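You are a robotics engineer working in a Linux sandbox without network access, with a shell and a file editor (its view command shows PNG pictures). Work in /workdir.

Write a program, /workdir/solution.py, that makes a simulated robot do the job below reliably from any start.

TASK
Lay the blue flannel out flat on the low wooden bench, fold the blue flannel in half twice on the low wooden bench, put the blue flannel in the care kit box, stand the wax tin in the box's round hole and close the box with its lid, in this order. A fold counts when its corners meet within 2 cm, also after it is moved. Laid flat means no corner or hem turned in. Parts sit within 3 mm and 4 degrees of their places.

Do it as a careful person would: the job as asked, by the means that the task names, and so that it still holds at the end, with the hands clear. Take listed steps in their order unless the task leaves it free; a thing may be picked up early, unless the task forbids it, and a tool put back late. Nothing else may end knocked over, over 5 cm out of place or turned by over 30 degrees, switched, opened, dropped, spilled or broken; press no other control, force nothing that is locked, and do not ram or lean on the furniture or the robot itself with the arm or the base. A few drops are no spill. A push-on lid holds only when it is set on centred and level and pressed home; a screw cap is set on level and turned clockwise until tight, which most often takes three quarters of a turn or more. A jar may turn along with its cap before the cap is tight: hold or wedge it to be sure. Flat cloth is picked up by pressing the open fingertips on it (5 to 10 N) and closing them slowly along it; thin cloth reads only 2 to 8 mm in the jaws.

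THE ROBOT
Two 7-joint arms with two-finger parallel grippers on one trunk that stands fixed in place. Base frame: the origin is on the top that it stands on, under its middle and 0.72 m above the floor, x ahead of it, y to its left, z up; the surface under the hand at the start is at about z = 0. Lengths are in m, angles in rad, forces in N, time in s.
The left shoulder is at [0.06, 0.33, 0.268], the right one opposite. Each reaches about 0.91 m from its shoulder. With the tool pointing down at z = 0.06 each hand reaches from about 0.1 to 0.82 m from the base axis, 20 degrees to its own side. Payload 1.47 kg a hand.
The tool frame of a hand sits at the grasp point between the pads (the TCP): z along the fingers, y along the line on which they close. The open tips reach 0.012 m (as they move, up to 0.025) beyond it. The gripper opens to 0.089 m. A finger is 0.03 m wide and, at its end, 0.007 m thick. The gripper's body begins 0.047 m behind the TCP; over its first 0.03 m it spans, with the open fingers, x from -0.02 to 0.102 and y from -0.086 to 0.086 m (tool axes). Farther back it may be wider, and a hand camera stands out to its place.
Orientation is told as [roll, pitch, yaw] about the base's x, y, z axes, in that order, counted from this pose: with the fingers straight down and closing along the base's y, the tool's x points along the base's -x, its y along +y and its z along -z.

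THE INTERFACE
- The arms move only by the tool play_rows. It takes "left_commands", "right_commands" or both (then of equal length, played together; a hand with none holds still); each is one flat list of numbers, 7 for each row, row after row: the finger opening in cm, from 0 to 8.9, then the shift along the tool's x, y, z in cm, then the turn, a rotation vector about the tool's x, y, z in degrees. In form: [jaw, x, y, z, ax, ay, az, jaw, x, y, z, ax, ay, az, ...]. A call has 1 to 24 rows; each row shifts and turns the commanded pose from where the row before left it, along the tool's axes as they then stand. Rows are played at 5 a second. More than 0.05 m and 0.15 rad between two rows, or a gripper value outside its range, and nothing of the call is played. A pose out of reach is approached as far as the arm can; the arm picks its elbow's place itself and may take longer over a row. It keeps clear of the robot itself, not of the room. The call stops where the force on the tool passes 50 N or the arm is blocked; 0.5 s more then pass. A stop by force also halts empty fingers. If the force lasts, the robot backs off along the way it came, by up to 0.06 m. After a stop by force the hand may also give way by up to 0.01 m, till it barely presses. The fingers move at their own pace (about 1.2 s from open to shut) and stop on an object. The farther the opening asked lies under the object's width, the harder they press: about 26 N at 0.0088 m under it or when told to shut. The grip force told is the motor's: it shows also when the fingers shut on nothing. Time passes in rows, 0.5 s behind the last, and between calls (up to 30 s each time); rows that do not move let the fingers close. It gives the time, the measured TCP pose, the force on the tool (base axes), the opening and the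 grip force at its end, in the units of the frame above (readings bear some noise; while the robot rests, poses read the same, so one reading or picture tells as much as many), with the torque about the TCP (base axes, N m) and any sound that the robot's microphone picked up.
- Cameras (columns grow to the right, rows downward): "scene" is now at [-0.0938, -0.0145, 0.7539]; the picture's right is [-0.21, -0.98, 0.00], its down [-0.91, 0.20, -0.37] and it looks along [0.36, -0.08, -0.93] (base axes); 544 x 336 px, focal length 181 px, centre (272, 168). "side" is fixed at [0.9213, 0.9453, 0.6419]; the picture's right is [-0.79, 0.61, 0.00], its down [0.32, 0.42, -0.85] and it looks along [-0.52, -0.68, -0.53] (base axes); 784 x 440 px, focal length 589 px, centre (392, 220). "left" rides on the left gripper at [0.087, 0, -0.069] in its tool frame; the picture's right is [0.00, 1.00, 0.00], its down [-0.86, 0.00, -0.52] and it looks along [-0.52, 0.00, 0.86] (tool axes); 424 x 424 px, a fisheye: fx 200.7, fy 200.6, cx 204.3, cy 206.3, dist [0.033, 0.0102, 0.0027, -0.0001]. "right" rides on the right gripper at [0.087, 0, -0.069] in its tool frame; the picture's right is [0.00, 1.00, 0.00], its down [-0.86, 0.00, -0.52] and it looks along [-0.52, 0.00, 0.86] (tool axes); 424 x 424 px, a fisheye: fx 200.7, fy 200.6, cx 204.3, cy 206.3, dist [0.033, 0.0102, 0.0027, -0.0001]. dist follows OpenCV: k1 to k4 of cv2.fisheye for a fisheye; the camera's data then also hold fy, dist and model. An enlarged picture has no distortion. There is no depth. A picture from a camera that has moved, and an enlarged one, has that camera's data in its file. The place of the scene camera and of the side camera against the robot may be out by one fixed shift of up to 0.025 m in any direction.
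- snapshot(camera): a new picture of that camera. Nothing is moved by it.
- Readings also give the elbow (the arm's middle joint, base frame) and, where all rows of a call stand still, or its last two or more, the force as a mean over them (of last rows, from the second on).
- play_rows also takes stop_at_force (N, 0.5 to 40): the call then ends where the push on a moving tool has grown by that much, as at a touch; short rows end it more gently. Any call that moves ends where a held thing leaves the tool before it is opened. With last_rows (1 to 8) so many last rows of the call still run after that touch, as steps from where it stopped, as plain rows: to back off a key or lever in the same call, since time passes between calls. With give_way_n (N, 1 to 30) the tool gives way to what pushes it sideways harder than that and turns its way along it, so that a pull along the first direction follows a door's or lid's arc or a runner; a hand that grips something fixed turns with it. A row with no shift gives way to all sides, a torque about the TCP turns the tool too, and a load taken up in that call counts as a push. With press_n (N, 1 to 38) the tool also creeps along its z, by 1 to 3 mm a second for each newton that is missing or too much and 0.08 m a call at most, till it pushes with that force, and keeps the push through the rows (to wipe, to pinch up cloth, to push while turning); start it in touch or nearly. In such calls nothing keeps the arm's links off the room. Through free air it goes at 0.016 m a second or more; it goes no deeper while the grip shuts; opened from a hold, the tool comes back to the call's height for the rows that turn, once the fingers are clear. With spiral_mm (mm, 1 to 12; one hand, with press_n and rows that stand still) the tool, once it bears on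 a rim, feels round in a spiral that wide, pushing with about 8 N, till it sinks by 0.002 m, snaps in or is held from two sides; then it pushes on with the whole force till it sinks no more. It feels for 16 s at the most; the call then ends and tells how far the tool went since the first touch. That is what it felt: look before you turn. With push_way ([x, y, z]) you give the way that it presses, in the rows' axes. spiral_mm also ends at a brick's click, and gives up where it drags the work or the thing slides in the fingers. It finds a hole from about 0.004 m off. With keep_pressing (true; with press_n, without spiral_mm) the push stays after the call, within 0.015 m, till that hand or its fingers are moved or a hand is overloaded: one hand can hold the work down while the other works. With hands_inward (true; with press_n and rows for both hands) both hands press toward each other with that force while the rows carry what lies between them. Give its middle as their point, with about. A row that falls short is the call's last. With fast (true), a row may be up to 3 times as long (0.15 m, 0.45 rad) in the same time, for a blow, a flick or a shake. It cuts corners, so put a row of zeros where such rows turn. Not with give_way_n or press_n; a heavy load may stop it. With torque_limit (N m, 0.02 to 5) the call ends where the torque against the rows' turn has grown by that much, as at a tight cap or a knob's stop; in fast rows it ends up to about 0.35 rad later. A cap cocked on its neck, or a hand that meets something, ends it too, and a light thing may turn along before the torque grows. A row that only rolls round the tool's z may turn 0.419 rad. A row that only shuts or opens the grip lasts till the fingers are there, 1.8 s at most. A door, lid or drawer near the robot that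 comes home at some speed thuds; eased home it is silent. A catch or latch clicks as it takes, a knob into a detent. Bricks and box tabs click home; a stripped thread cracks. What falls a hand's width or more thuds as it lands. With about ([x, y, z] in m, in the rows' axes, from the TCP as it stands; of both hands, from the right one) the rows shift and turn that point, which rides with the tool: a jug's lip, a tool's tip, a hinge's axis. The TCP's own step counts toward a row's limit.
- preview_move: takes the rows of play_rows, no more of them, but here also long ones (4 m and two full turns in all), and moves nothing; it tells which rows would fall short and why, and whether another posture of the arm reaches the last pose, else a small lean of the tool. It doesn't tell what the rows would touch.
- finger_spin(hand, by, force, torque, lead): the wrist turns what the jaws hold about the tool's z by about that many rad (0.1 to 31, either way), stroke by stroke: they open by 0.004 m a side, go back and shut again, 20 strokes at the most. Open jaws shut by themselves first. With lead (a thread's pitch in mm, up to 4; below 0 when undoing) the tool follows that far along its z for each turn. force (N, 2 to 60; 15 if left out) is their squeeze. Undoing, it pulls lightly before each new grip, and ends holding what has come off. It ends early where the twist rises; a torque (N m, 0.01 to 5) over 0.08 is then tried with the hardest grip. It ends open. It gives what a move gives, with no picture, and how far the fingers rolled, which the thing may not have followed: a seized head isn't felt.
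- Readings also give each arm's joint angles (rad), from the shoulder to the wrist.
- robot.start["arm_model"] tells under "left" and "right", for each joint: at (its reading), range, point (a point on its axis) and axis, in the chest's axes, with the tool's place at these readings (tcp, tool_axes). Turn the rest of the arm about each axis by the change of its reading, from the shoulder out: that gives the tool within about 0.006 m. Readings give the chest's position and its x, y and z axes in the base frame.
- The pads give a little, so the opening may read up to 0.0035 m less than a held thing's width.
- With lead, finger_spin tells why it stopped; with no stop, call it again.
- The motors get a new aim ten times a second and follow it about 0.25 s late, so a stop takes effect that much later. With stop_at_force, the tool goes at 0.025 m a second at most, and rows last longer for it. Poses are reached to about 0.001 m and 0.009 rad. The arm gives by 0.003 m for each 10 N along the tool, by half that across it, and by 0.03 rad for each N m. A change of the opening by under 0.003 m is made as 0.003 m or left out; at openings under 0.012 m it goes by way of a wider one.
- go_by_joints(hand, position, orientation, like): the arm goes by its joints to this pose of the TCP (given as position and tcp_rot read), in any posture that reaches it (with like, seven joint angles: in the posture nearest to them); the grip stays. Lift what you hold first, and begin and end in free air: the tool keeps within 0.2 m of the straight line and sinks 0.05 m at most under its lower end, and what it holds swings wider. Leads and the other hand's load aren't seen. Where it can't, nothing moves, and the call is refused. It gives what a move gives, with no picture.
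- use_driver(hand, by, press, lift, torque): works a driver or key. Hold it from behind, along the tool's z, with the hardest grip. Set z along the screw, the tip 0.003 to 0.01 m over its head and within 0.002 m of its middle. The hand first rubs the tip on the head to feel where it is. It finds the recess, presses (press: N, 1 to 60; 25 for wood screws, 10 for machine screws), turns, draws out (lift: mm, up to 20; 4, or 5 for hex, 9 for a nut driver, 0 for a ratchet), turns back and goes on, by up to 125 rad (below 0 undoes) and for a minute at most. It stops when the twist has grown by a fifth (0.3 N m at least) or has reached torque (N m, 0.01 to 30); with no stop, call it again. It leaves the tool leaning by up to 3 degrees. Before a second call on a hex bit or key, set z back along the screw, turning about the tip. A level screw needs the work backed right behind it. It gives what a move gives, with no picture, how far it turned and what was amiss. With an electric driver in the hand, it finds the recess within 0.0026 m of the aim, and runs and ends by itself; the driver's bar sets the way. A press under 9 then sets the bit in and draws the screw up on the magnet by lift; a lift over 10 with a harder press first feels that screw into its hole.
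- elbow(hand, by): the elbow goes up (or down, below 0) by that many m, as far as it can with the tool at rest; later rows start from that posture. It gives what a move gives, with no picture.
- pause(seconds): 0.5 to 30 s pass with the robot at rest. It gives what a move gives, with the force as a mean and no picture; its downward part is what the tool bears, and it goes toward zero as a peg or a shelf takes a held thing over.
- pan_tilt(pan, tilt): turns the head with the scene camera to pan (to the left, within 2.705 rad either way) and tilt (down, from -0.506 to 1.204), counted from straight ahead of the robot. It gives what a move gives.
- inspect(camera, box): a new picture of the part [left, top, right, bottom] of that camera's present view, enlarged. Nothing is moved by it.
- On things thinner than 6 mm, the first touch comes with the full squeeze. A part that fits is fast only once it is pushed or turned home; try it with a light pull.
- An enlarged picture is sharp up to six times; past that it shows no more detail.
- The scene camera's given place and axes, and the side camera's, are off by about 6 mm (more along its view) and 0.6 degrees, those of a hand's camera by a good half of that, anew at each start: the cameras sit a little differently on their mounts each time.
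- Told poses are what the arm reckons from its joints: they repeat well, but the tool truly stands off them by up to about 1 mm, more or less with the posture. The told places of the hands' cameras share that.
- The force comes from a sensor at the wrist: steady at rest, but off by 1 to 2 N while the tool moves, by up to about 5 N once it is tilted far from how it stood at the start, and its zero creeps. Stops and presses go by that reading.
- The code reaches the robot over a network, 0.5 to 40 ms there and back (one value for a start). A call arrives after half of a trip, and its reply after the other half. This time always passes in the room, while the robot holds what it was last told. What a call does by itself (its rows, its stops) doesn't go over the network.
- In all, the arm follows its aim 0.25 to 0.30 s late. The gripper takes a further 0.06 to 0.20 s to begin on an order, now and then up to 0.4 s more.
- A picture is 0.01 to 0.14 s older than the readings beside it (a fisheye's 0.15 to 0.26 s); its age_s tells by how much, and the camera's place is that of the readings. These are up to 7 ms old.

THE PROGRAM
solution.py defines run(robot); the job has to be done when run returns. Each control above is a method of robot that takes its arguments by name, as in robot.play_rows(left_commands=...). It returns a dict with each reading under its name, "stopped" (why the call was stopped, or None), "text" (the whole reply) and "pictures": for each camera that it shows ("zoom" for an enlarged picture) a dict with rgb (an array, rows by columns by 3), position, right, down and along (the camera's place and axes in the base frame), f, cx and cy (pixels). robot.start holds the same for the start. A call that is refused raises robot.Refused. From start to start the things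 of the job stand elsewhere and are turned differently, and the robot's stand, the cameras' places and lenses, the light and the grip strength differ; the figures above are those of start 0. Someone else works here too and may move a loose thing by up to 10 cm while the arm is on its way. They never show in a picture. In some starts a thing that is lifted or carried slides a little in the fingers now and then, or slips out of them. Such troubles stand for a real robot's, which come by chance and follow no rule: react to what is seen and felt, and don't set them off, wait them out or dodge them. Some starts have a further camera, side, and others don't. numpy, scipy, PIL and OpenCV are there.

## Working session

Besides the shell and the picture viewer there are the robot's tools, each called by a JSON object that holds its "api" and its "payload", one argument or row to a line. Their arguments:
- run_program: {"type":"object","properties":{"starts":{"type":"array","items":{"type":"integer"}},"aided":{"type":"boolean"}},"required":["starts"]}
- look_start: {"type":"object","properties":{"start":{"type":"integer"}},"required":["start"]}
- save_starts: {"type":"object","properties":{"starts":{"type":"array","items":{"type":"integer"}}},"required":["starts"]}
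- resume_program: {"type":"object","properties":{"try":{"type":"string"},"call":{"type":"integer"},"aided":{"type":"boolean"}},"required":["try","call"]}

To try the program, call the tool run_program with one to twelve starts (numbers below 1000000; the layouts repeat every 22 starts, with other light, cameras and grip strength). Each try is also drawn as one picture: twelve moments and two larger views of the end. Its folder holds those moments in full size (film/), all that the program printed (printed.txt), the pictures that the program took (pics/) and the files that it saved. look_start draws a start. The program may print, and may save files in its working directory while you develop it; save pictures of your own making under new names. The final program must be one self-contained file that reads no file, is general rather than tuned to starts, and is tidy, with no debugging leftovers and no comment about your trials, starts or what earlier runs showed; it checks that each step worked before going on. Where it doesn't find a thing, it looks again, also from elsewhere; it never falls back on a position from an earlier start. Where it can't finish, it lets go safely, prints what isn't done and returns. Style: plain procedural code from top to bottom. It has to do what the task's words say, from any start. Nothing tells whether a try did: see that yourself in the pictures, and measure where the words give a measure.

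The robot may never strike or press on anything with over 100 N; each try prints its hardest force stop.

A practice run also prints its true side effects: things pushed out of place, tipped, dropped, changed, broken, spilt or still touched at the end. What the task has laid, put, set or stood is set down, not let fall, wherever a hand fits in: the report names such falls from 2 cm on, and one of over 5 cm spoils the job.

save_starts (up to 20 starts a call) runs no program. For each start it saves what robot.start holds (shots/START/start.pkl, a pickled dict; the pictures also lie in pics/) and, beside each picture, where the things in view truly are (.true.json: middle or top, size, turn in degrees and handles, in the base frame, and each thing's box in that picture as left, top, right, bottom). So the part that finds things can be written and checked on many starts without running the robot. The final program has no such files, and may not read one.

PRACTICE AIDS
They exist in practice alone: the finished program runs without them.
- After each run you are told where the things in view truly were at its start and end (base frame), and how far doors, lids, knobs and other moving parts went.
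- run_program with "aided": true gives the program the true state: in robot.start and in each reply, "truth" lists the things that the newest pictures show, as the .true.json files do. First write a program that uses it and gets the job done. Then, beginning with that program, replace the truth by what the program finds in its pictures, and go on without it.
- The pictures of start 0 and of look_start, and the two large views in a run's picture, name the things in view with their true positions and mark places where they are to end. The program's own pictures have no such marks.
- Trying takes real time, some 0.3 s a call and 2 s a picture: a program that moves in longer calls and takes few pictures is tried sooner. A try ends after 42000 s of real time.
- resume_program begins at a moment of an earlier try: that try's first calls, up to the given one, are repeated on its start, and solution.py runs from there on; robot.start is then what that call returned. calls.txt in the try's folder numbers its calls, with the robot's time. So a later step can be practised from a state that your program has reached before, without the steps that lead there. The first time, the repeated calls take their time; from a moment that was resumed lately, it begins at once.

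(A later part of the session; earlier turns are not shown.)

View /tmp/a.png

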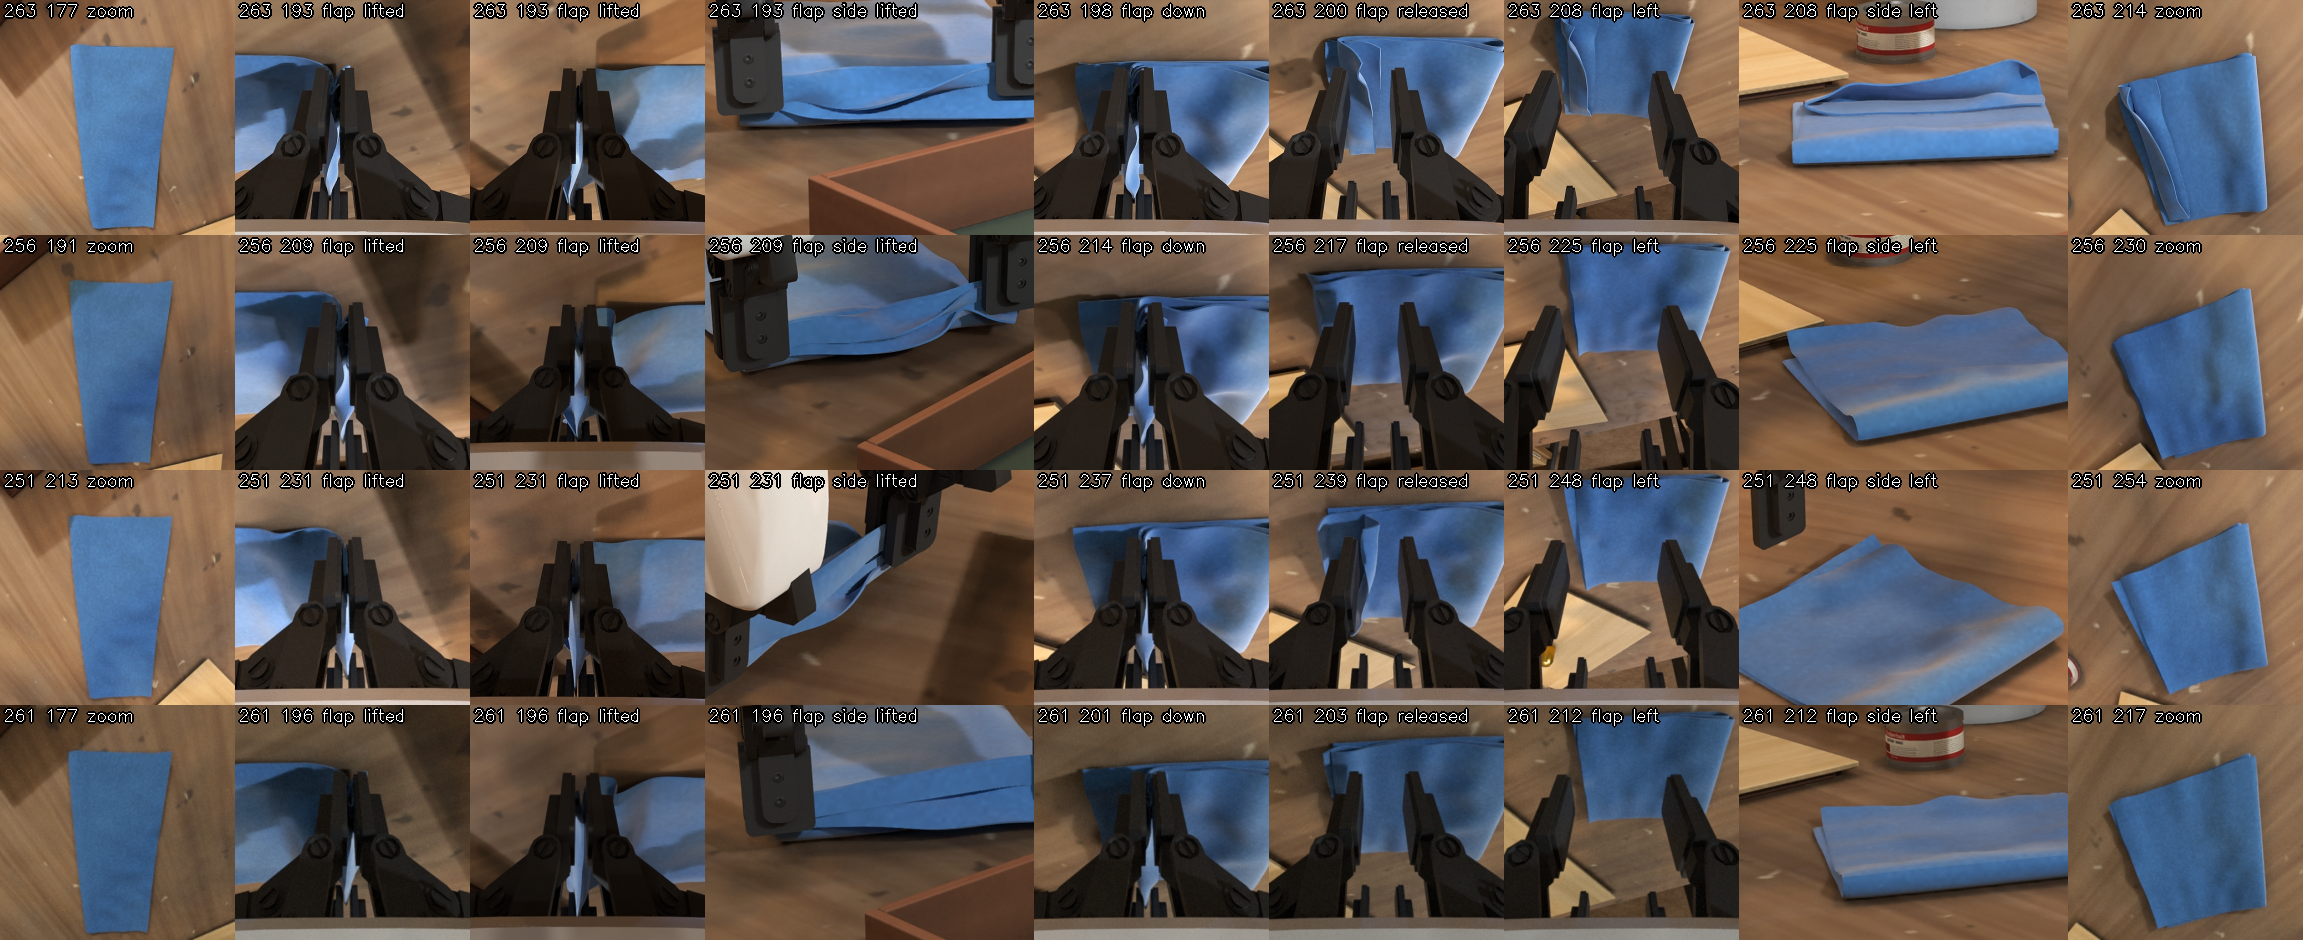

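```bash
cd /workdir && for d in runs/07[0-4]_start*; do if awk '/STAT/{f=1} f' $d/log.txt 2>/dev/null | grep -q "  back \|lifted w[5-9]\.[0-9]/"; then echo == $d $(grep -o "bite0[0-9.]*" $d/log.txt | head -1); awk '/STAT/{f=1} f' $d/log.txt | grep "lifted w[0-9.]*/\|  back \| s[123] a0\| sNone a0.[25]" | tail -9 | cut -c1-125; fi; done
```

```text
== runs/070_start132
 30s sNone a0.29 [ 60 109] o0.28 z56: pair(l2* r3)drag0 tease l2(60,26):70 
 205s s1 a0.52 [2 3] o0.51 z12: hem l axis9 far-301 l(z0.0 Fz12.5 Fo-1.9 inner0.51) r(z-0.3 Fz11.7 Fo-1.3 inner0.60) 
    lifted w8.6/2.9 top39 0(-10 -1 z1) 1(-269 -7 z16) 2(-268 -3 z39) 3(-8 0 z2) 
 243s s2 a0.27 [106] o0.27 z23: L158 0(15 13 z1) 1(-61 -42 z5) 2(30 14 z8) 3(16 15 z2) l4.3 
 271s s3 a0.25 [25] o0.24 z35: L152 0(-1 5 z6) 1(0 -12 z25) 2(3 2 z12) 3(-2 5 z8)
== runs/070_start136
 233s s1 a0.52 [2 3] o0.52 z10: hem l axis13 far-299 l(z0.6 Fz11.1 Fo-1.8 inner0.70) r(z-0.8 Fz9.4 Fo-1.4 inner0.66) 
    lifted w5.2/2.4 top35 0(-2 -8 z1) 1(-265 -3 z16) 2(-264 3 z23) 3(-2 -7 z2) 
 273s s2 a0.28 [19] o0.28 z22: L159 0(-4 -5 z1) 1(-1 3 z14) 2(7 6 z11) 3(-2 -4 z3) !! could not measure the box 
 303s s2 a0.28 [19] o0.28 z22: L159 0(-4 -5 z1) 1(-1 3 z14) 2(7 6 z11) 3(-2 -4 z3) l4.0 
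 329s s3 a0.27 [27] o0.26 z27: L168 0(5 -8 z6) 1(-10 8 z22) 2(-0 8 z21) 3(6 -8 z8)
== runs/070_start141
 202s s1 a0.52 [1 5] o0.52 z12: hem l axis11 far-302 l(z0.2 Fz11.2 Fo-1.8 inner0.70) r(z-0.3 Fz11.2 Fo-1.2 inner0.55) 
    lifted w5.3/2.4 top36 0(-9 2 z1) 1(-267 -4 z17) 2(-266 3 z23) 3(-8 2 z2) 
 239s s2 a0.28 [23] o0.28 z18: L161 0(-9 1 z1) 1(4 -3 z14) 2(12 -0 z11) 3(-7 3 z3) l7.2 
 266s s3 a0.27 [21] o0.26 z31: L157 0(0 5 z6) 1(-5 -5 z24) 2(6 -5 z20) 3(-1 5 z8)
== runs/070_start145
 29s sNone a0.29 [ 98 117] o0.28 z55: pair(l2* r3)drag39 tease l2(60,24):70 tease r3(60,44):70 share0.64 
 234s s1 a0.52 [2 3] o0.52 z12: hem l axis11 far-302 l(z0.0 Fz12.1 Fo-1.8 inner0.50) r(z-1.0 Fz11.7 Fo-2.8 inner0.68) 
    lifted w8.0/3.8 top35 0(-6 -3 z1) 1(-269 -2 z18) 2(-269 5 z30) 3(-4 -0 z2) 
 273s s2 a0.27 [18] o0.27 z19: L157 0(-7 -2 z1) 1(3 -2 z15) 2(9 3 z7) 3(-5 1 z3) l6.3 
 303s s3 a0.25 [17] o0.25 z28: L150 0(1 1 z6) 1(-3 -4 z22) 2(2 -0 z16) 3(0 3 z9)
== runs/070_start151
 26s sNone a0.29 [ 79 113] o0.30 z62: pair(l2* r3)drag33 (60,60)z-0.2 l2.7 (60,58)z0.0 r2.7 span257 
 204s s1 a0.52 [2 4] o0.52 z11: hem l axis10 far-300 l(z-0.3 Fz11.9 Fo-2.3 inner0.57) r(z-0.7 Fz11.2 Fo-1.7 inner0.59) 
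    lifted w6.8/4.6 top36 0(-9 -2 z1) 1(-267 -2 z17) 2(-267 4 z32) 3(-7 -1 z2) 
 244s s2 a0.28 [19] o0.27 z19: L158 0(-7 -2 z1) 1(3 -1 z14) 2(9 3 z9) 3(-5 0 z3) l4.6 
 271s s3 a0.26 [19] o0.26 z32: L158 0(3 -4 z6) 1(-6 1 z22) 2(1 6 z15) 3(2 -3 z8)
== runs/072_start154
 29s sNone a0.28 [ 60 109] o0.28 z56: pair(l2* r3)drag0 tease l2(60,26):70 
 276s s1 a0.52 [2 9] o0.51 z13: hem l axis10 far-299 l(z0.0 Fz11.8 Fo-1.9 inner0.77) r(z-0.3 Fz11.9 Fo-1.6 inner0.51) l10.8/r
 331s s1 a0.51 [2 8] o0.51 z10: hem l axis11 far-292 l(z0.5 Fz11.1 Fo-1.9 inner0.66) r(z0.3 Fz11.3 Fo-1.4 inner0.67) l7.9/r4.
    lifted w7.9/4.3 top34 0(-2 -3 z1) 1(-263 -4 z15) 2(-263 4 z28) 3(-2 -2 z2) 
    back w53.3/52.7 top8 0(-3 -3 z1) 1(-297 -2 z1) 2(-296 3 z5) 3(-2 -2 z2) 
 365s s1 a0.52 [2 7] o0.52 z8: hem l axis11 far-300 l(z0.0 Fz11.2 Fo-2.2 inner0.50) r(z-0.4 Fz11.5 Fo-2.3 inner0.76) l6.5/r6.
    lifted w5.6/6.5 top35 0(-7 -6 z1) 1(-261 -0 z17) 2(-263 7 z23) 3(-5 -5 z2) l5.6/r6.5 
 426s s2 a0.28 [16] o0.27 z19: L158 0(-5 -3 z1) 1(2 -0 z14) 2(6 3 z11) 3(-3 -0 z3) l10.8 
 457s s3 a0.26 [24] o0.26 z28: L157 0(5 -2 z6) 1(-9 2 z25) 2(1 2 z22) 3(3 -2 z9)
== runs/072_start159
    lifted w2.0/4.4 top31 0(-8 -0 z1) 1(-297 -14 z1) 2(-268 -5 z25) 3(-10 0 z4) 
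    back w53.0/52.4 top10 0(-8 -0 z1) 1(-302 -12 z1) 2(-303 -5 z7) 3(-10 0 z4) 
 286s s1 a0.52 [4 9] o0.51 z10: hem l axis9 far-299 l(z0.0 Fz10.7 Fo-1.2 inner0.72) r(z-0.7 Fz11.9 Fo-1.3 inner0.52) l10.9/r4
    lifted w10.9/3.1 top36 0(-5 2 z1) 1(-266 -19 z17) 2(-266 -3 z29) 3(-8 3 z4) 
    back w52.7/54.1 top11 0(-5 2 z1) 1(-296 -15 z1) 2(-298 -6 z3) 3(-8 3 z4) 
 323s s1 a0.52 [4 9] o0.51 z11: hem l axis8 far-296 l(z0.2 Fz10.1 Fo-1.0 inner0.57) r(z0.0 Fz10.7 Fo-0.6 inner0.59) l10.9/r3.
    lifted w10.9/3.1 top35 0(-3 0 z1) 1(-288 -27 z2) 2(-265 -5 z27) 3(-6 2 z3) l10.9/r3.1 
 364s s2 a0.28 [ 2 12] o0.27 z33: L168 0(36 34 z1) 1(-114 -97 z8) 2(43 26 z7) 3(35 36 z2) l(z1.6 Fz7.3 Fo-0.4 inner0.47) l6.5
 400s s3 a0.27 [ 3 15] o0.27 z37: L165 0(37 33 z6) 1(-120 -86 z21) 2(45 21 z15) 3(38 32 z9)
== runs/072_start167
 30s sNone a0.29 [ 97 117] o0.28 z55: pair(l2* r3)drag39 tease l2(60,24):70 tease r3(60,50):70 share0.65 
 212s s1 a0.52 [3 7] o0.51 z12: hem l axis16 far-300 l(z-0.2 Fz11.3 Fo-1.9 inner0.63) r(z-0.3 Fz12.6 Fo-2.2 inner0.60) l5.9/r
    lifted w5.0/3.6 top35 0(-9 -2 z1) 1(-266 -7 z18) 2(-266 1 z24) 3(-7 -1 z2) l5.0/r3.6 
 254s s2 a0.27 [20] o0.27 z19: L158 0(-8 0 z1) 1(3 -4 z14) 2(9 1 z11) 3(-5 2 z3) l(z0.3 Fz7.0 Fo1.4 inner0.18) l9.9 
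 289s s3 a0.26 [22] o0.26 z30: L160 0(1 2 z6) 1(-11 -1 z24) 2(7 -3 z21) 3(3 2 z8)
== runs/072_start168
 217s s1 a0.51 [2 6] o0.51 z11: hem l axis27 far-299 l(z0.3 Fz11.5 Fo-1.4 inner0.63) r(z-0.1 Fz11.2 Fo-1.7 inner0.69) l9.6/r6
    lifted w9.6/6.5 top35 0(-9 3 z1) 1(-268 -2 z17) 2(-267 5 z22) 3(-8 3 z3) 
    back w52.5/53.6 top8 0(-12 -0 z1) 1(-303 -3 z1) 2(-302 2 z2) 3(-10 -1 z3) 
 255s s1 a0.52 [2 5] o0.51 z8: hem l axis27 far-296 l(z0.9 Fz10.8 Fo-1.7 inner0.72) r(z0.2 Fz10.7 Fo-1.8 inner0.66) l6.0/r7.5
    lifted w5.7/7.5 top32 0(-4 -0 z1) 1(-264 2 z14) 2(-265 7 z18) 3(-3 -1 z3) l5.7/r7.5 
 294s s2 a0.27 [17] o0.26 z18: L157 0(-6 -2 z1) 1(3 1 z14) 2(6 1 z12) 3(-3 -0 z3) l(z0.8 Fz7.9 Fo1.8 inner0.24) l9.9 
 327s s3 a0.25 [31] o0.25 z29: L155 0(4 0 z6) 1(-18 4 z26) 2(8 -2 z21) 3(6 -2 z8)
== runs/072_start171
 256s s1 a0.52 [2 5] o0.51 z11: hem l axis16 far-299 l(z-0.3 Fz10.5 Fo-1.7 inner0.56) r(z0.4 Fz10.4 Fo-0.9 inner0.69) l6.5/r5
    lifted w5.9/4.9 top36 0(-10 -5 z1) 1(-268 -4 z18) 2(-267 2 z31) 3(-10 -3 z2) 
    back w52.9/52.9 top9 0(-10 -5 z1) 1(-303 -4 z1) 2(-303 2 z2) 3(-10 -3 z2) 
 294s s1 a0.52 [2 5] o0.51 z9: hem l axis17 far-296 l(z0.1 Fz11.4 Fo-1.7 inner0.69) r(z0.6 Fz10.0 Fo-1.0 inner0.63) l5.9/r5.9
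 346s sNone a0.50 [2 3] o0.50 z13: !! the flannel doesn't lie neatly
== runs/072_start172
 28s sNone a0.29 [ 83 107] o0.30 z64: pair(l2* r3)drag1 tease l2(60,30):70 tease r3(60,40):70 share0.66 refused 
 216s s1 a0.51 [4 5] o0.52 z11: hem l axis14 far-300 l(z-0.3 Fz11.1 Fo-2.1 inner0.52) r(z-0.3 Fz9.9 Fo-1.0 inner0.69) l5.3/r6
    lifted w5.3/6.5 top35 0(-9 -1 z1) 1(-269 -6 z17) 2(-268 1 z23) 3(-6 0 z2) 
    back w52.8/53.2 top8 0(-10 -1 z1) 1(-303 -5 z1) 2(-302 -2 z3) 3(-7 0 z2) 
 253s s1 a0.52 [3 4] o0.52 z8: hem l axis15 far-298 l(z0.0 Fz11.8 Fo-1.7 inner0.67) r(z0.0 Fz11.7 Fo-1.2 inner0.50) l6.7/r7.2
    lifted w6.7/7.2 top34 0(-6 -2 z1) 1(-269 -5 z16) 2(-268 0 z21) 3(-3 -0 z2) l6.7/r7.2 
 293s s2 a0.27 [21] o0.27 z19: L157 0(-9 -1 z1) 1(3 0 z16) 2(10 -0 z12) 3(-4 1 z3) l6.5 
 328s s3 a0.25 [20] o0.25 z32: L153 0(4 -1 z6) 1(-3 0 z25) 2(4 -0 z22) 3(-6 1 z8)
== runs/072_start173
    lifted w1.5/4.4 top32 0(-7 -3 z1) 1(-299 -11 z1) 2(-267 2 z31) 3(-7 -1 z2) 
    back w52.8/53.2 top9 0(-7 -3 z1) 1(-301 -7 z1) 2(-298 -0 z5) 3(-7 -1 z2) 
 254s s1 a0.52 [2 8] o0.51 z9: hem l axis14 far-297 l(z-0.4 Fz11.6 Fo-1.4 inner0.71) r(z-0.7 Fz11.1 Fo-1.8 inner0.68) l9.9/r9
    lifted w9.9/9.7 top40 0(-5 -7 z1) 1(-264 -6 z16) 2(-262 1 z40) 3(-4 -4 z2) 
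    back w53.2/53.2 top8 0(-5 -7 z1) 1(-296 -5 z1) 2(-294 2 z6) 3(-4 -4 z2) 
 290s s1 a0.52 [2 8] o0.51 z8: hem l axis15 far-295 l(z0.0 Fz10.9 Fo-1.6 inner0.79) r(z-0.4 Fz11.4 Fo-1.1 inner0.67) l9.9/r4.
    lifted w9.9/3.3 top34 0(-5 -4 z1) 1(-265 -1 z17) 2(-264 8 z33) 3(-5 -2 z2) l9.9/r3.3 
 332s s2 a0.27 [106] o0.26 z25: L158 0(17 11 z1) 1(-64 -37 z7) 2(29 13 z4) 3(18 13 z3) l(z0.1 Fz7.5 Fo0.8 inner0.10) l9.7 
 366s s3 a0.26 [29] o0.25 z29: L157 0(3 2 z6) 1(-15 -5 z26) 2(11 0 z14) 3(1 3 z8)
== runs/072_start175
 29s sNone a0.28 [ 68 113] o0.28 z51: pair(l2* r3)drag0 (58,54)z0.5 l2.7 (58,52)z0.5 r9.2 span251 
 179s s1 a0.52 [2 5] o0.51 z11: hem l axis14 far-298 l(z1.2 Fz11.8 Fo-1.1 inner0.48) r(z-0.3 Fz10.9 Fo-1.0 inner0.56) l6.0/r6
    lifted w6.0/6.4 top32 0(-5 2 z1) 1(-265 2 z16) 2(-265 7 z21) 3(-5 1 z3) 
    back w52.8/52.4 top9 0(-5 2 z1) 1(-296 2 z1) 2(-296 6 z2) 3(-5 1 z3) 
 219s s1 a0.52 [2 4] o0.51 z9: hem l axis14 far-295 l(z1.6 Fz10.5 Fo-2.6 inner0.39) r(z0.2 Fz11.4 Fo-1.6 inner0.58) l6.4/r7.2
    lifted w6.4/7.2 top32 0(-4 3 z1) 1(-265 3 z15) 2(-264 7 z20) 3(-4 1 z3) l6.4/r7.2 
 257s s2 a0.27 [18] o0.27 z20: L159 0(-7 -0 z1) 1(3 -0 z11) 2(8 0 z10) 3(-4 0 z3) l(z1.3 Fz8.0 Fo0.2 inner-0.07) l8.0 
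 290s s3 a0.27 [23] o0.26 z25: L158 0(-1 6 z6) 1(-3 -6 z25) 2(3 -5 z21) 3(1 5 z8)
== runs/074_start181 bite0.028
    lifted w2.0/2.0 top34 0(-6 5 z1) 1(-298 -5 z1) 2(-267 1 z30) 3(-9 3 z4) 
    back w52.4/52.8 top9 0(-8 5 z1) 1(-302 -3 z1) 2(-302 -4 z5) 3(-11 3 z4) 
 296s s1 a0.53 [4 4] o0.51 z9: hem l axis11 far-301 l(z0.3 Fz12.9 Fo-1.6 inner0.78) r(z0.3 Fz11.6 Fo-0.2 inner0.58) l6.0/r2.4
    lifted w2.0/2.0 top34 0(-6 1 z1) 1(-299 -11 z1) 2(-272 -3 z31) 3(-9 1 z4) 
    back w52.4/53.2 top9 0(-6 1 z1) 1(-300 -9 z1) 2(-302 -7 z6) 3(-10 0 z4) 
 332s s1 a0.53 [5 5] o0.51 z9: hem l axis10 far-300 l(z-1.6 Fz12.5 Fo-0.9 inner0.68) r(z-1.8 Fz11.6 Fo-0.8 inner0.54) l8.8/r3
    lifted w3.2/3.2 top44 0(1 1 z1) 1(-253 -5 z17) 2(-253 -16 z31) 3(-3 1 z4) l3.2/r3.2 
 367s s2 a0.27 [20] o0.26 z22: L157 0(4 1 z1) 1(-6 0 z18) 2(1 -2 z12) 3(1 1 z3) l6.0 
 399s s3 a0.27 [32] o0.26 z32: L158 0(12 -1 z6) 1(-13 1 z25) 2(-7 0 z18) 3(8 -1 z10) 
== runs/074_start187 bite0.044
 205s s1 a0.52 [2 5] o0.51 z12: hem l axis14 far-301 l(z-1.5 Fz13.0 Fo-1.4 inner0.69) r(z-2.1 Fz11.9 Fo-0.5 inner0.54) l6.9/r
    lifted w6.4/5.3 top35 0(-12 -2 z1) 1(-266 -11 z5) 2(-256 -2 z27) 3(-11 1 z2) l6.4/r5.3 
 242s s2 a0.27 [16] o0.27 z19: L159 0(-7 -0 z1) 1(4 -2 z7) 2(9 1 z2) 3(-6 2 z2) l3.7 
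 271s s3 a0.27 [15] o0.26 z27: L157 0(-4 -3 z6) 1(1 2 z16) 2(8 2 z13) 3(-4 -1 z8) 
== runs/074_start189 bite0.028
    lifted w2.7/2.4 top34 0(-10 -1 z1) 1(-271 -12 z17) 2(-270 6 z31) 3(-11 3 z1) 
    back w52.0/53.2 top13 0(-10 -1 z1) 1(-302 -5 z1) 2(-304 2 z7) 3(-12 3 z1) 
 285s s1 a0.53 [4 9] o0.51 z13: hem l axis15 far-301 l(z-1.2 Fz12.8 Fo-1.1 inner0.67) r(z-2.1 Fz12.4 Fo-2.4 inner0.61) l2.7/r
    lifted w2.7/6.0 top44 0(7 -2 z1) 1(-254 -7 z17) 2(-254 -2 z44) 3(6 1 z1) 
    back w52.9/52.9 top13 0(6 -2 z1) 1(-285 -3 z1) 2(-291 -5 z8) 3(4 1 z1) 
 321s s1 a0.53 [4 9] o0.51 z13: hem l axis14 far-303 l(z0.9 Fz12.8 Fo-0.9 inner0.76) r(z0.2 Fz11.1 Fo-0.3 inner0.61) l2.7/r2.
    lifted w2.0/1.5 top32 0(-6 -3 z1) 1(-294 -4 z1) 2(-270 2 z29) 3(-9 2 z1) 
    back w52.9/52.9 top15 0(-6 -3 z1) 1(-298 -2 z1) 2(-303 1 z8) 3(-10 2 z1) 
 358s s1 a0.53 [6 9] o0.51 z15: !! the flannel doesn't lie neatly
== runs/074_start195 bite0.028
    lifted w1.6/1.6 top30 0(-11 3 z1) 1(-302 -6 z1) 2(-270 7 z29) 3(-11 3 z4) 
    back w53.1/52.8 top9 0(-11 3 z1) 1(-305 -0 z1) 2(-302 5 z3) 3(-11 3 z4) 
 216s s1 a0.53 [3 7] o0.51 z9: hem l axis15 far-298 l(z0.3 Fz12.9 Fo-0.9 inner0.61) r(z0.2 Fz13.5 Fo-1.1 inner0.61) l2.9/r2.6
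    lifted w2.6/2.6 top33 0(-9 1 z1) 1(-268 -6 z17) 2(-267 5 z30) 3(-10 1 z4) 
    back w52.8/53.1 top9 0(-9 1 z1) 1(-300 0 z1) 2(-299 6 z6) 3(-10 1 z4) 
 253s s1 a0.53 [3 7] o0.51 z9: hem l axis15 far-298 l(z-1.4 Fz12.9 Fo-1.1 inner0.65) r(z-2.2 Fz12.4 Fo-1.2 inner0.71) l3.2/r6
    lifted w3.2/3.8 top40 0(-6 -1 z1) 1(-253 -4 z18) 2(-253 1 z40) 3(-7 -3 z4) l3.2/r3.8 
 314s s2 a0.28 [14] o0.27 z21: L160 0(-2 0 z1) 1(-4 2 z14) 2(7 -3 z8) 3(-2 1 z3) l10.9 
 340s s3 a0.26 [17] o0.26 z26: L156 0(1 3 z6) 1(-8 -1 z20) 2(6 -4 z16) 3(1 2 z9) 
```

```bash
cd /workdir; grep -n 'V\.\|V\[' src/*.py; grep -n "bite + 0.004" src/clothact.py; wc -l src/*.py
```

```text
src/clothact.py:72:    squeeze({hand: [changed(grip, xy=grip[:2] + inward * share * ((grip[6] - 0.007) / 2 + V.get("give", 0.007)), jaw=jaw) for jaw, share in zip(jaws, shares)]}, 8)
src/clothact.py:558:        load, share = wrench(hand) - free[hand], V.get("share", 0.68) if hand == hem_hand(out) else 0.5
src/clothact.py:594:        edge, goal = start - 0.007 * side, end - 0.007 * side - V.get("aside", 0.004) * AT["creases"][0] + (bite + 0.004) * out
src/devlog.py:136:    picture(V["hem hand"], (90, 110, 330, 350))
src/devlog.py:145:    picture(V["hem hand"], (90, 130, 330, 370))
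src/devlog.py:148:        V["origin"] = measured(V["hem hand"])[:2]
src/devlog.py:151:        STAT.append("\n    %s %s z%.0f F%.1f" % (tag, np.round(1000 * (V["origin"] - oc[:, :2]) @ way).astype(int), 1000 * t["top_z"], ROBOT[V["hem hand"] + "_wrist_force"][2]))
src/devlog.py:152:    if V.get("spy"):
src/devlog.py:153:        spy("iron side " + tag, np.r_[V["origin"], 0.01], 0.07)
src/devlog.py:156:    if not V.get("steps") or not truth("blue flannel"): return
src/devlog.py:164:    if not V.get("steps") or not truth("blue flannel"): return
src/devlog.py:171:    if not V.get("steps") or not truth("blue flannel"): return
src/devlog.py:175:    oc = np.array(t["own_corners"]); q = 1000 * (oc[:, :2] - V["origin"])
src/devlog.py:176:    STAT.append("\n    %s w%.1f/%.1f top%.0f " % (tag, 1000 * width("left"), 1000 * width("right"), 1000 * t["top_z"]) + " ".join("%d(%.0f %.0f z%.0f)" % (k, -q[k] @ V["out"], -q[k] @ AT["creases"][0], 1000 * oc[k, 2]) for k in range(4)))
src/devlog.py:181:    V.update(origin=near, out=out)
src/devlog.py:189:            V["free", hand] = now
src/devlog.py:191:        d = now - V["free", hand]
src/e10.py:5:    V.update(aside=(0, 0.004)[k % 2], give=(0.007, 0.012)[k // 2 % 2], share=(0.6, 0.68, 0.76)[k // 4])
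src/e3.py:42:    V.update(inset=(0.012, 0.018)[k % 2], heap_w=(0.03, 0.04)[k // 2 % 2], splay=(0.78, 0.3)[k // 6])
src/e5.py:66:    V.update(pull=(0.24, 0.265)[k % 2], splay=0.78, rows=(4, 2)[k // 2 % 2], unpinch=(0, 3)[k // 6], first=[(0.03, 0.014), (0.04, 0.018), (0.05, 0.022)],
src/e5.py:69:    log(k, V); print(k, V["pull"], V["rows"], V["unpinch"], V["second"][0], V["lean"], V["two"], V["carry"])
src/e5.py:100:        at = fold({"left": mids[j] - 0.012 * along, "right": mids[j - 2] + 0.012 * along}, way, 0.045, V["lean"], 0.05, "f1")
src/e5.py:106:        points = {"left": c.mean(0) + V["two"][0] * across}
src/e5.py:107:        at = fold(points, way2, V["two"][1], V["lean"], 0.05, "f2")
src/e5.py:112:        if V["carry"] == "corner":
src/e5.py:118:            point = mids[((mids - mid) @ way2 * (-1 if V["carry"] == "hem" else 1)).argmax()]
src/e5.py:120:            outer = 0.004 if V["carry"] == "crease_in" else -0.006
src/e5.py:137:        pinch({"left": path[0]}, rows=V["rows"])
src/e6.py:58:        if attempt == 0 and V["twice"]:
src/e6.py:62:            for pair in ((0, 2), (1, 3)) if V["diag"] else max([((0, 1), (2, 3)), ((1, 2), (3, 0))], key=lambda ps: min(max(pair_room(c[a], c[b]), pair_room(c[b], c[a])) for a, b in ps)):
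src/e6.py:81:    V.update(hem=(0.0, 0.006, -0.004)[k % 3], taut=(0.7, 1.5)[k // 2 % 2], twice=k % 2 == 0, diag=k // 3 % 2, hang=0.136, open2=(0.05, 0.06)[k % 2], end=0.05, boxpress=(0, 3)[k // 2 % 2], strip=k % 2)
src/e6.py:82:    log(k, V); print(k, *V.values())
src/e7.py:6:    V.update({"limit": 290, "more": 55, "go on": 0, "tries": 10, "thick": 0.0015, "tease": 0.07, "lead": 12, "draw": 0.007, "along": 0.021,
src/e7.py:8:    V.update(XVAR)
src/e7.py:15:            note_trouble(e); free_hands(); failed = True; V["tries"] = 2
src/e7.py:16:            if part is pack_flannel and not V.get("go on"): break
src/e7.py:21:        if ROBOT["clock"] > V["limit"] + 20: break
src/e8.py:62:    V.update({"limit": 400, "tries": 6, "bias1": 0.0, "tip": 0.55, "bias2": 0.0, "thick": 0.0015, "tease": 0.07, "lead": 12, "strokes": 1,
src/e8.py:64:    V.update(XVAR)
src/e8.py:72:        V["stop"], V["limit"] = 9, 560
src/e9.py:66:    V.update({"limit": 380, "tries": 6, "bias1": 0.0, "tip": 0.55, "bias2": 0.0, "thick": 0.0015, "tease": 0.07, "lead": 12, "strokes": 1,
src/e9.py:68:    V.update(XVAR)
src/e9.py:76:        V["stop"], V["limit"] = 9, 570
src/l1.py:13:    V.update({"f1press": 7, "f2press": 7, "bias1": 0.0057, "bias2": 0.0025, "crease in": 0.004, "hem in": 0.001, "open2": 0.045, "lean2": 0.22, "inside": 0.035, "lean3": 0.07, "end": 0.045, "press3": 8})
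src/l2.py:13:    V.update({"f1press": 7, "f2press": 7, "bias1": 0.0057, "bias2": 0.0025, "crease in": 0.004, "hem in": 0.001, "open2": 0.045, "lean2": 0.22, "inside": 0.035, "lean3": 0.07, "end": 0.045, "press3": 8})
src/l2.py:19:        V.update({"stroke at": 0.02, "stroke": 0, "hem in": -0.002, "lean2": 0.25, "inside": 0.042, "bias2": 0.0, "pull2": 0.04, "floor2": 0.003, "tip2": 0.7, "back": 0.004, "iron": 0.025, "rise": 0.006,
src/l2.py:21:        V.update({"seq": 1, "again": (0.06, 0.075), "hem in": 0.004, "open2": 0.048})
src/l2.py:22:        V.update({"open2": 0.066, "shift": 0.015, "inside": 0.052, "spies": (2, 4, 5, 6), "over": ((-0.2, 0.04, 0), (-0.135, 0.085, 0), (-0.07, 0.085, 0), (0.02, 0.05, 0), (0.062, 0.017, 0.2))})
src/l2.py:23:        V.update({"open2": 0.041, "tip2": 0.35, "pull2": 0.0, "shift": 0.03, "inside": 0.042, "unroll": 0.045, "press4": 3, "again": (0.045, 0.06),
src/l2.py:25:        V.update({"tip2": 0.6, "pull2": 0.01, "shift": 0.015, "inside": 0.03,
src/l2.py:27:        V.update({"hem open": 0.036, "hem lean": 0.05, "lean2": 0.38, "hem in": 0.001})
src/l2.py:28:        V.update({"hem open": 0.08, "open2": 0.08, "hem lean": 0.25, "lean2": 0.25, "hem in": 0.004, "bias2": 0.0, "tip2": 0.55, "arch": 0.028, "arch rows": 7, "lead": 2, "clamp": 0.016, "hang2": 0.13})
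src/l2.py:29:        V.update(XVAR)
src/l2.py:32:        if V["stroke"]:
src/l2.py:38:            V.update(iron=0.02, rise=0.025)
src/l3.py:13:    V.update({"f1press": 7, "f2press": 7, "bias1": 0.0057, "bias2": 0.0025, "crease in": 0.004, "hem in": 0.001, "open2": 0.045, "lean2": 0.22, "inside": 0.035, "lean3": 0.07, "end": 0.045, "press3": 8})
src/l3.py:19:        V.update({"inside": 0.042, "mode": "scoop", "shift": 0.0, "hang3": 0.14, "end": 0.055, "iron": 0.01, "pat in": 0.012, "pat yaw": 0, "before": True, "pats": ((0, -0.05), (1, -0.05)),
src/l3.py:21:        V.update(XVAR)
src/l3.py:24:        if V["before"]:
src/l4.py:19:    scoopers = HANDS if V["both"] else [hem_hand]
src/l4.py:23:            point = ends[hand] - V["s0"] * spun(way, -turn)
src/l4.py:24:            grip = pose(ends[hand] - (V["inside"] - 0.002) * out, 0.012, angle_of(out) + np.pi / 2, 0, V["lean"] * out)
src/l4.py:25:            first = pose(point - (V["inside"] - 0.012) / 2 * out, 0.01, angle_of(out) + np.pi / 2, V["inside"] + 0.012, 0.05 * out)
src/l4.py:26:            tips = V["pitch"]
src/l4.py:32:    check_paths = {hand: np.vstack([changed(path[0], toward=0.45 * outs[hand]) if V["both"] and hand != hem_hand else path[0], path[1:]]) for hand, path in paths.items()}
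src/l4.py:40:    if V["both"]:
src/l4.py:47:        for hand in (first, second) if V["crease first"] else (second, first):
src/l4.py:60:        toward, ahead = (spun(outs[hand], turn), V["inside"] + 0.005) if hand in scoopers else (way, 0.035)
src/l4.py:73:    V.update({"both": 0, "crease first": 1, "s0": 0.02, "inside": 0.03, "lean": 0.1, "pitch": (0, 0, 0, 0), "box": 0})
src/l4.py:74:    V.update(XVAR)
src/l4.py:80:        if V["box"]:
src/l5.py:3:    crease, hem = (edge_toward(view, sign * AT["creases"][0], V["u"] * left_of(AT["creases"][0]))[0] for sign in (1, -1))
src/l5.py:8:    lean = V["lean"]
src/l5.py:9:    grips[other(hem_hand)][6] = V["crease"]
src/l5.py:10:    flat = changed(grips[hem_hand], xy=hem + (0.015 - V["over"]) * across, z=0.008, jaw=V["open"], toward=V["lean0"] * across)
src/l5.py:11:    grips[hem_hand] = changed(flat, xy=hem + (0.015 * np.cos(lean) - V["depth"]) * across, z=0.0025 + 0.015 * np.sin(lean), toward=lean * across)
src/l5.py:12:    thick, tip, hang = 0.0034, V["tip"], (SIDE - V["open"]) / 2
src/l5.py:15:    pivot, crease, paths = (grips["left"][:2] + grips["right"][:2]) / 2, middle + (CREASE - (V["open"] - 0.045) / 2) * way, {}
src/l5.py:30:    rows = round(V["open"] / 0.01)
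src/l5.py:35:        neck = changed(paths[hem_hand][1], jaw=V["gap"])
src/l5.py:36:        must(move({hem_hand: [changed(measured(hem_hand), z=0.005), changed(measured(hem_hand), z=0.006, jaw=V["gap"]), neck]}, turn=0.1))
src/l5.py:54:    leave_crease(HANDS, way, V["open"] / 2 + 0.013, 0.006, 0.036)
src/l5.py:60:    V.update({"open": 0.07, "crease": 0.065, "gap": 0.018, "over": 0.012, "depth": 0.008, "lean": 0.35, "lean0": 0.0, "tip": 0.55, "u": 0, "box": 0, "inside": 0.032})
src/l5.py:61:    V.update(XVAR)
src/l5.py:67:        if V["box"]:
src/l6.py:7:    grips = {hem_hand: pose(hem - V["in"] * across, 0.012, angle_of(-across), 0.045, V["after"] * across),
src/l6.py:12:    bite = changed(grips[hem_hand], toward=V["lean"] * across, jaw=V["g"], z=V["z"] + 0.015 * V["lean"])
src/l6.py:17:    for h in V["lifts"]:
src/l6.py:19:        up = changed(tipped(held, -across, V["pitch"] * h / V["lifts"][-1]), xy=held[:2] + draw * across, z=held[2] + h)
src/l6.py:24:    if V["press"]:
src/l6.py:25:        gather({hem_hand: bite}, V["press"])
src/l6.py:46:    V.update({"in": 0.025, "lean": 0.3, "after": 0.05, "g": 0.045, "lifts": (0.001, 0.02, 0.035, 0.05), "pitch": 0.0, "press": 6, "z": 0.007, "draw": 0.007})
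src/l6.py:47:    V.update(XVAR)
src/l7.py:4:    V.update({"steps": 1, "jam": 0.02, "even": -0.02, "box": 0.015, "far": (0.055,)})
src/l7.py:5:    V.update(XVAR)
src/l7.py:10:        for V["even"] in (-0.02, 0.015):
src/l8.py:27:    V.update({"steps": 1, "jam": 0.02, "even": -0.02, "box": 0.015, "far": (0.055,)})
src/l8.py:28:    V.update(XVAR)
src/l9.py:6:    oc = np.array(t["own_corners"]); q = 1000 * (oc[:, :2] - V["origin"])
src/l9.py:16:    bite, paths = V["bite"], {}
src/l9.py:19:        edge, goal = start - V["inset"] * side, end - V["inset"] * side + V["short"] * out
src/l9.py:20:        grip = pose(edge + (0.007 - bite) / 2 * out, 0.008, angle_of(-side), bite + 0.007, V["step"] / (bite + 0.014) * out)
src/l9.py:22:        paths[hand] = [grip] + [pose(held + share * (goal - held), z, grip[3] - 0.3 * share**2 * (hand == "left"), 0, V["lean"] * side - tip * V["tip"] * out * (hand == "right"))
src/l9.py:23:                                for share, z, tip in ((0.03, 0.035, 0), (0.3, 0.095, 0), (0.6, 0.1, 0.3), (0.87, 0.055, 0.8), (0.99, 0.025, 1), (1, V["low"], 1))]
src/l9.py:26:    V["origin"] = near[int(near[0] @ AT["creases"][0] > near[1] @ AT["creases"][0])]
src/l9.py:32:    step = dict.fromkeys(HANDS, V["step"])
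src/l9.py:34:        play({hand: [changed(grip, z=min(measured(hand)[2], 0.004), toward=step[hand] / (grip[6] + 0.007) * out)] * 4 for hand, grip in grips.items()}, press_n=V["press"])
src/l9.py:43:             for hand, grip in grips.items()}, V["press"])
src/l9.py:57:    V.update({"steps": 1, "jam": 0.02, "box": 0.015, "bite": 0.030, "inset": 0.007, "lean": 0.03, "short": 0.008, "tip": 0.0, "low": 0.011, "press": 8, "step": 0.0025})
src/l9.py:58:    V.update(XVAR)
594:        edge, goal = start - 0.007 * side, end - 0.007 * side - V.get("aside", 0.004) * AT["creases"][0] + (bite + 0.004) * out
    90 src/base.py
   761 src/clothact.py
   197 src/clothvis.py
   192 src/devlog.py
    45 src/e1.py
    16 src/e10.py
    25 src/e11.py
    30 src/e2.py
   108 src/e3.py
    20 src/e4.py
   155 src/e5.py
    92 src/e6.py
    24 src/e7.py
    85 src/e8.py
    99 src/e9.py
    27 src/final.py
   135 src/find.py
    37 src/head.py
    28 src/l1.py
    44 src/l2.py
    34 src/l3.py
    86 src/l4.py
    73 src/l5.py
    56 src/l6.py
    18 src/l7.py
    37 src/l8.py
    74 src/l9.py
   313 src/motion.py
   141 src/plan.py
   213 src/rigid.py
   168 src/rigidact.py
    10 src/state.py
   125 src/vis.py
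  3558 total
```

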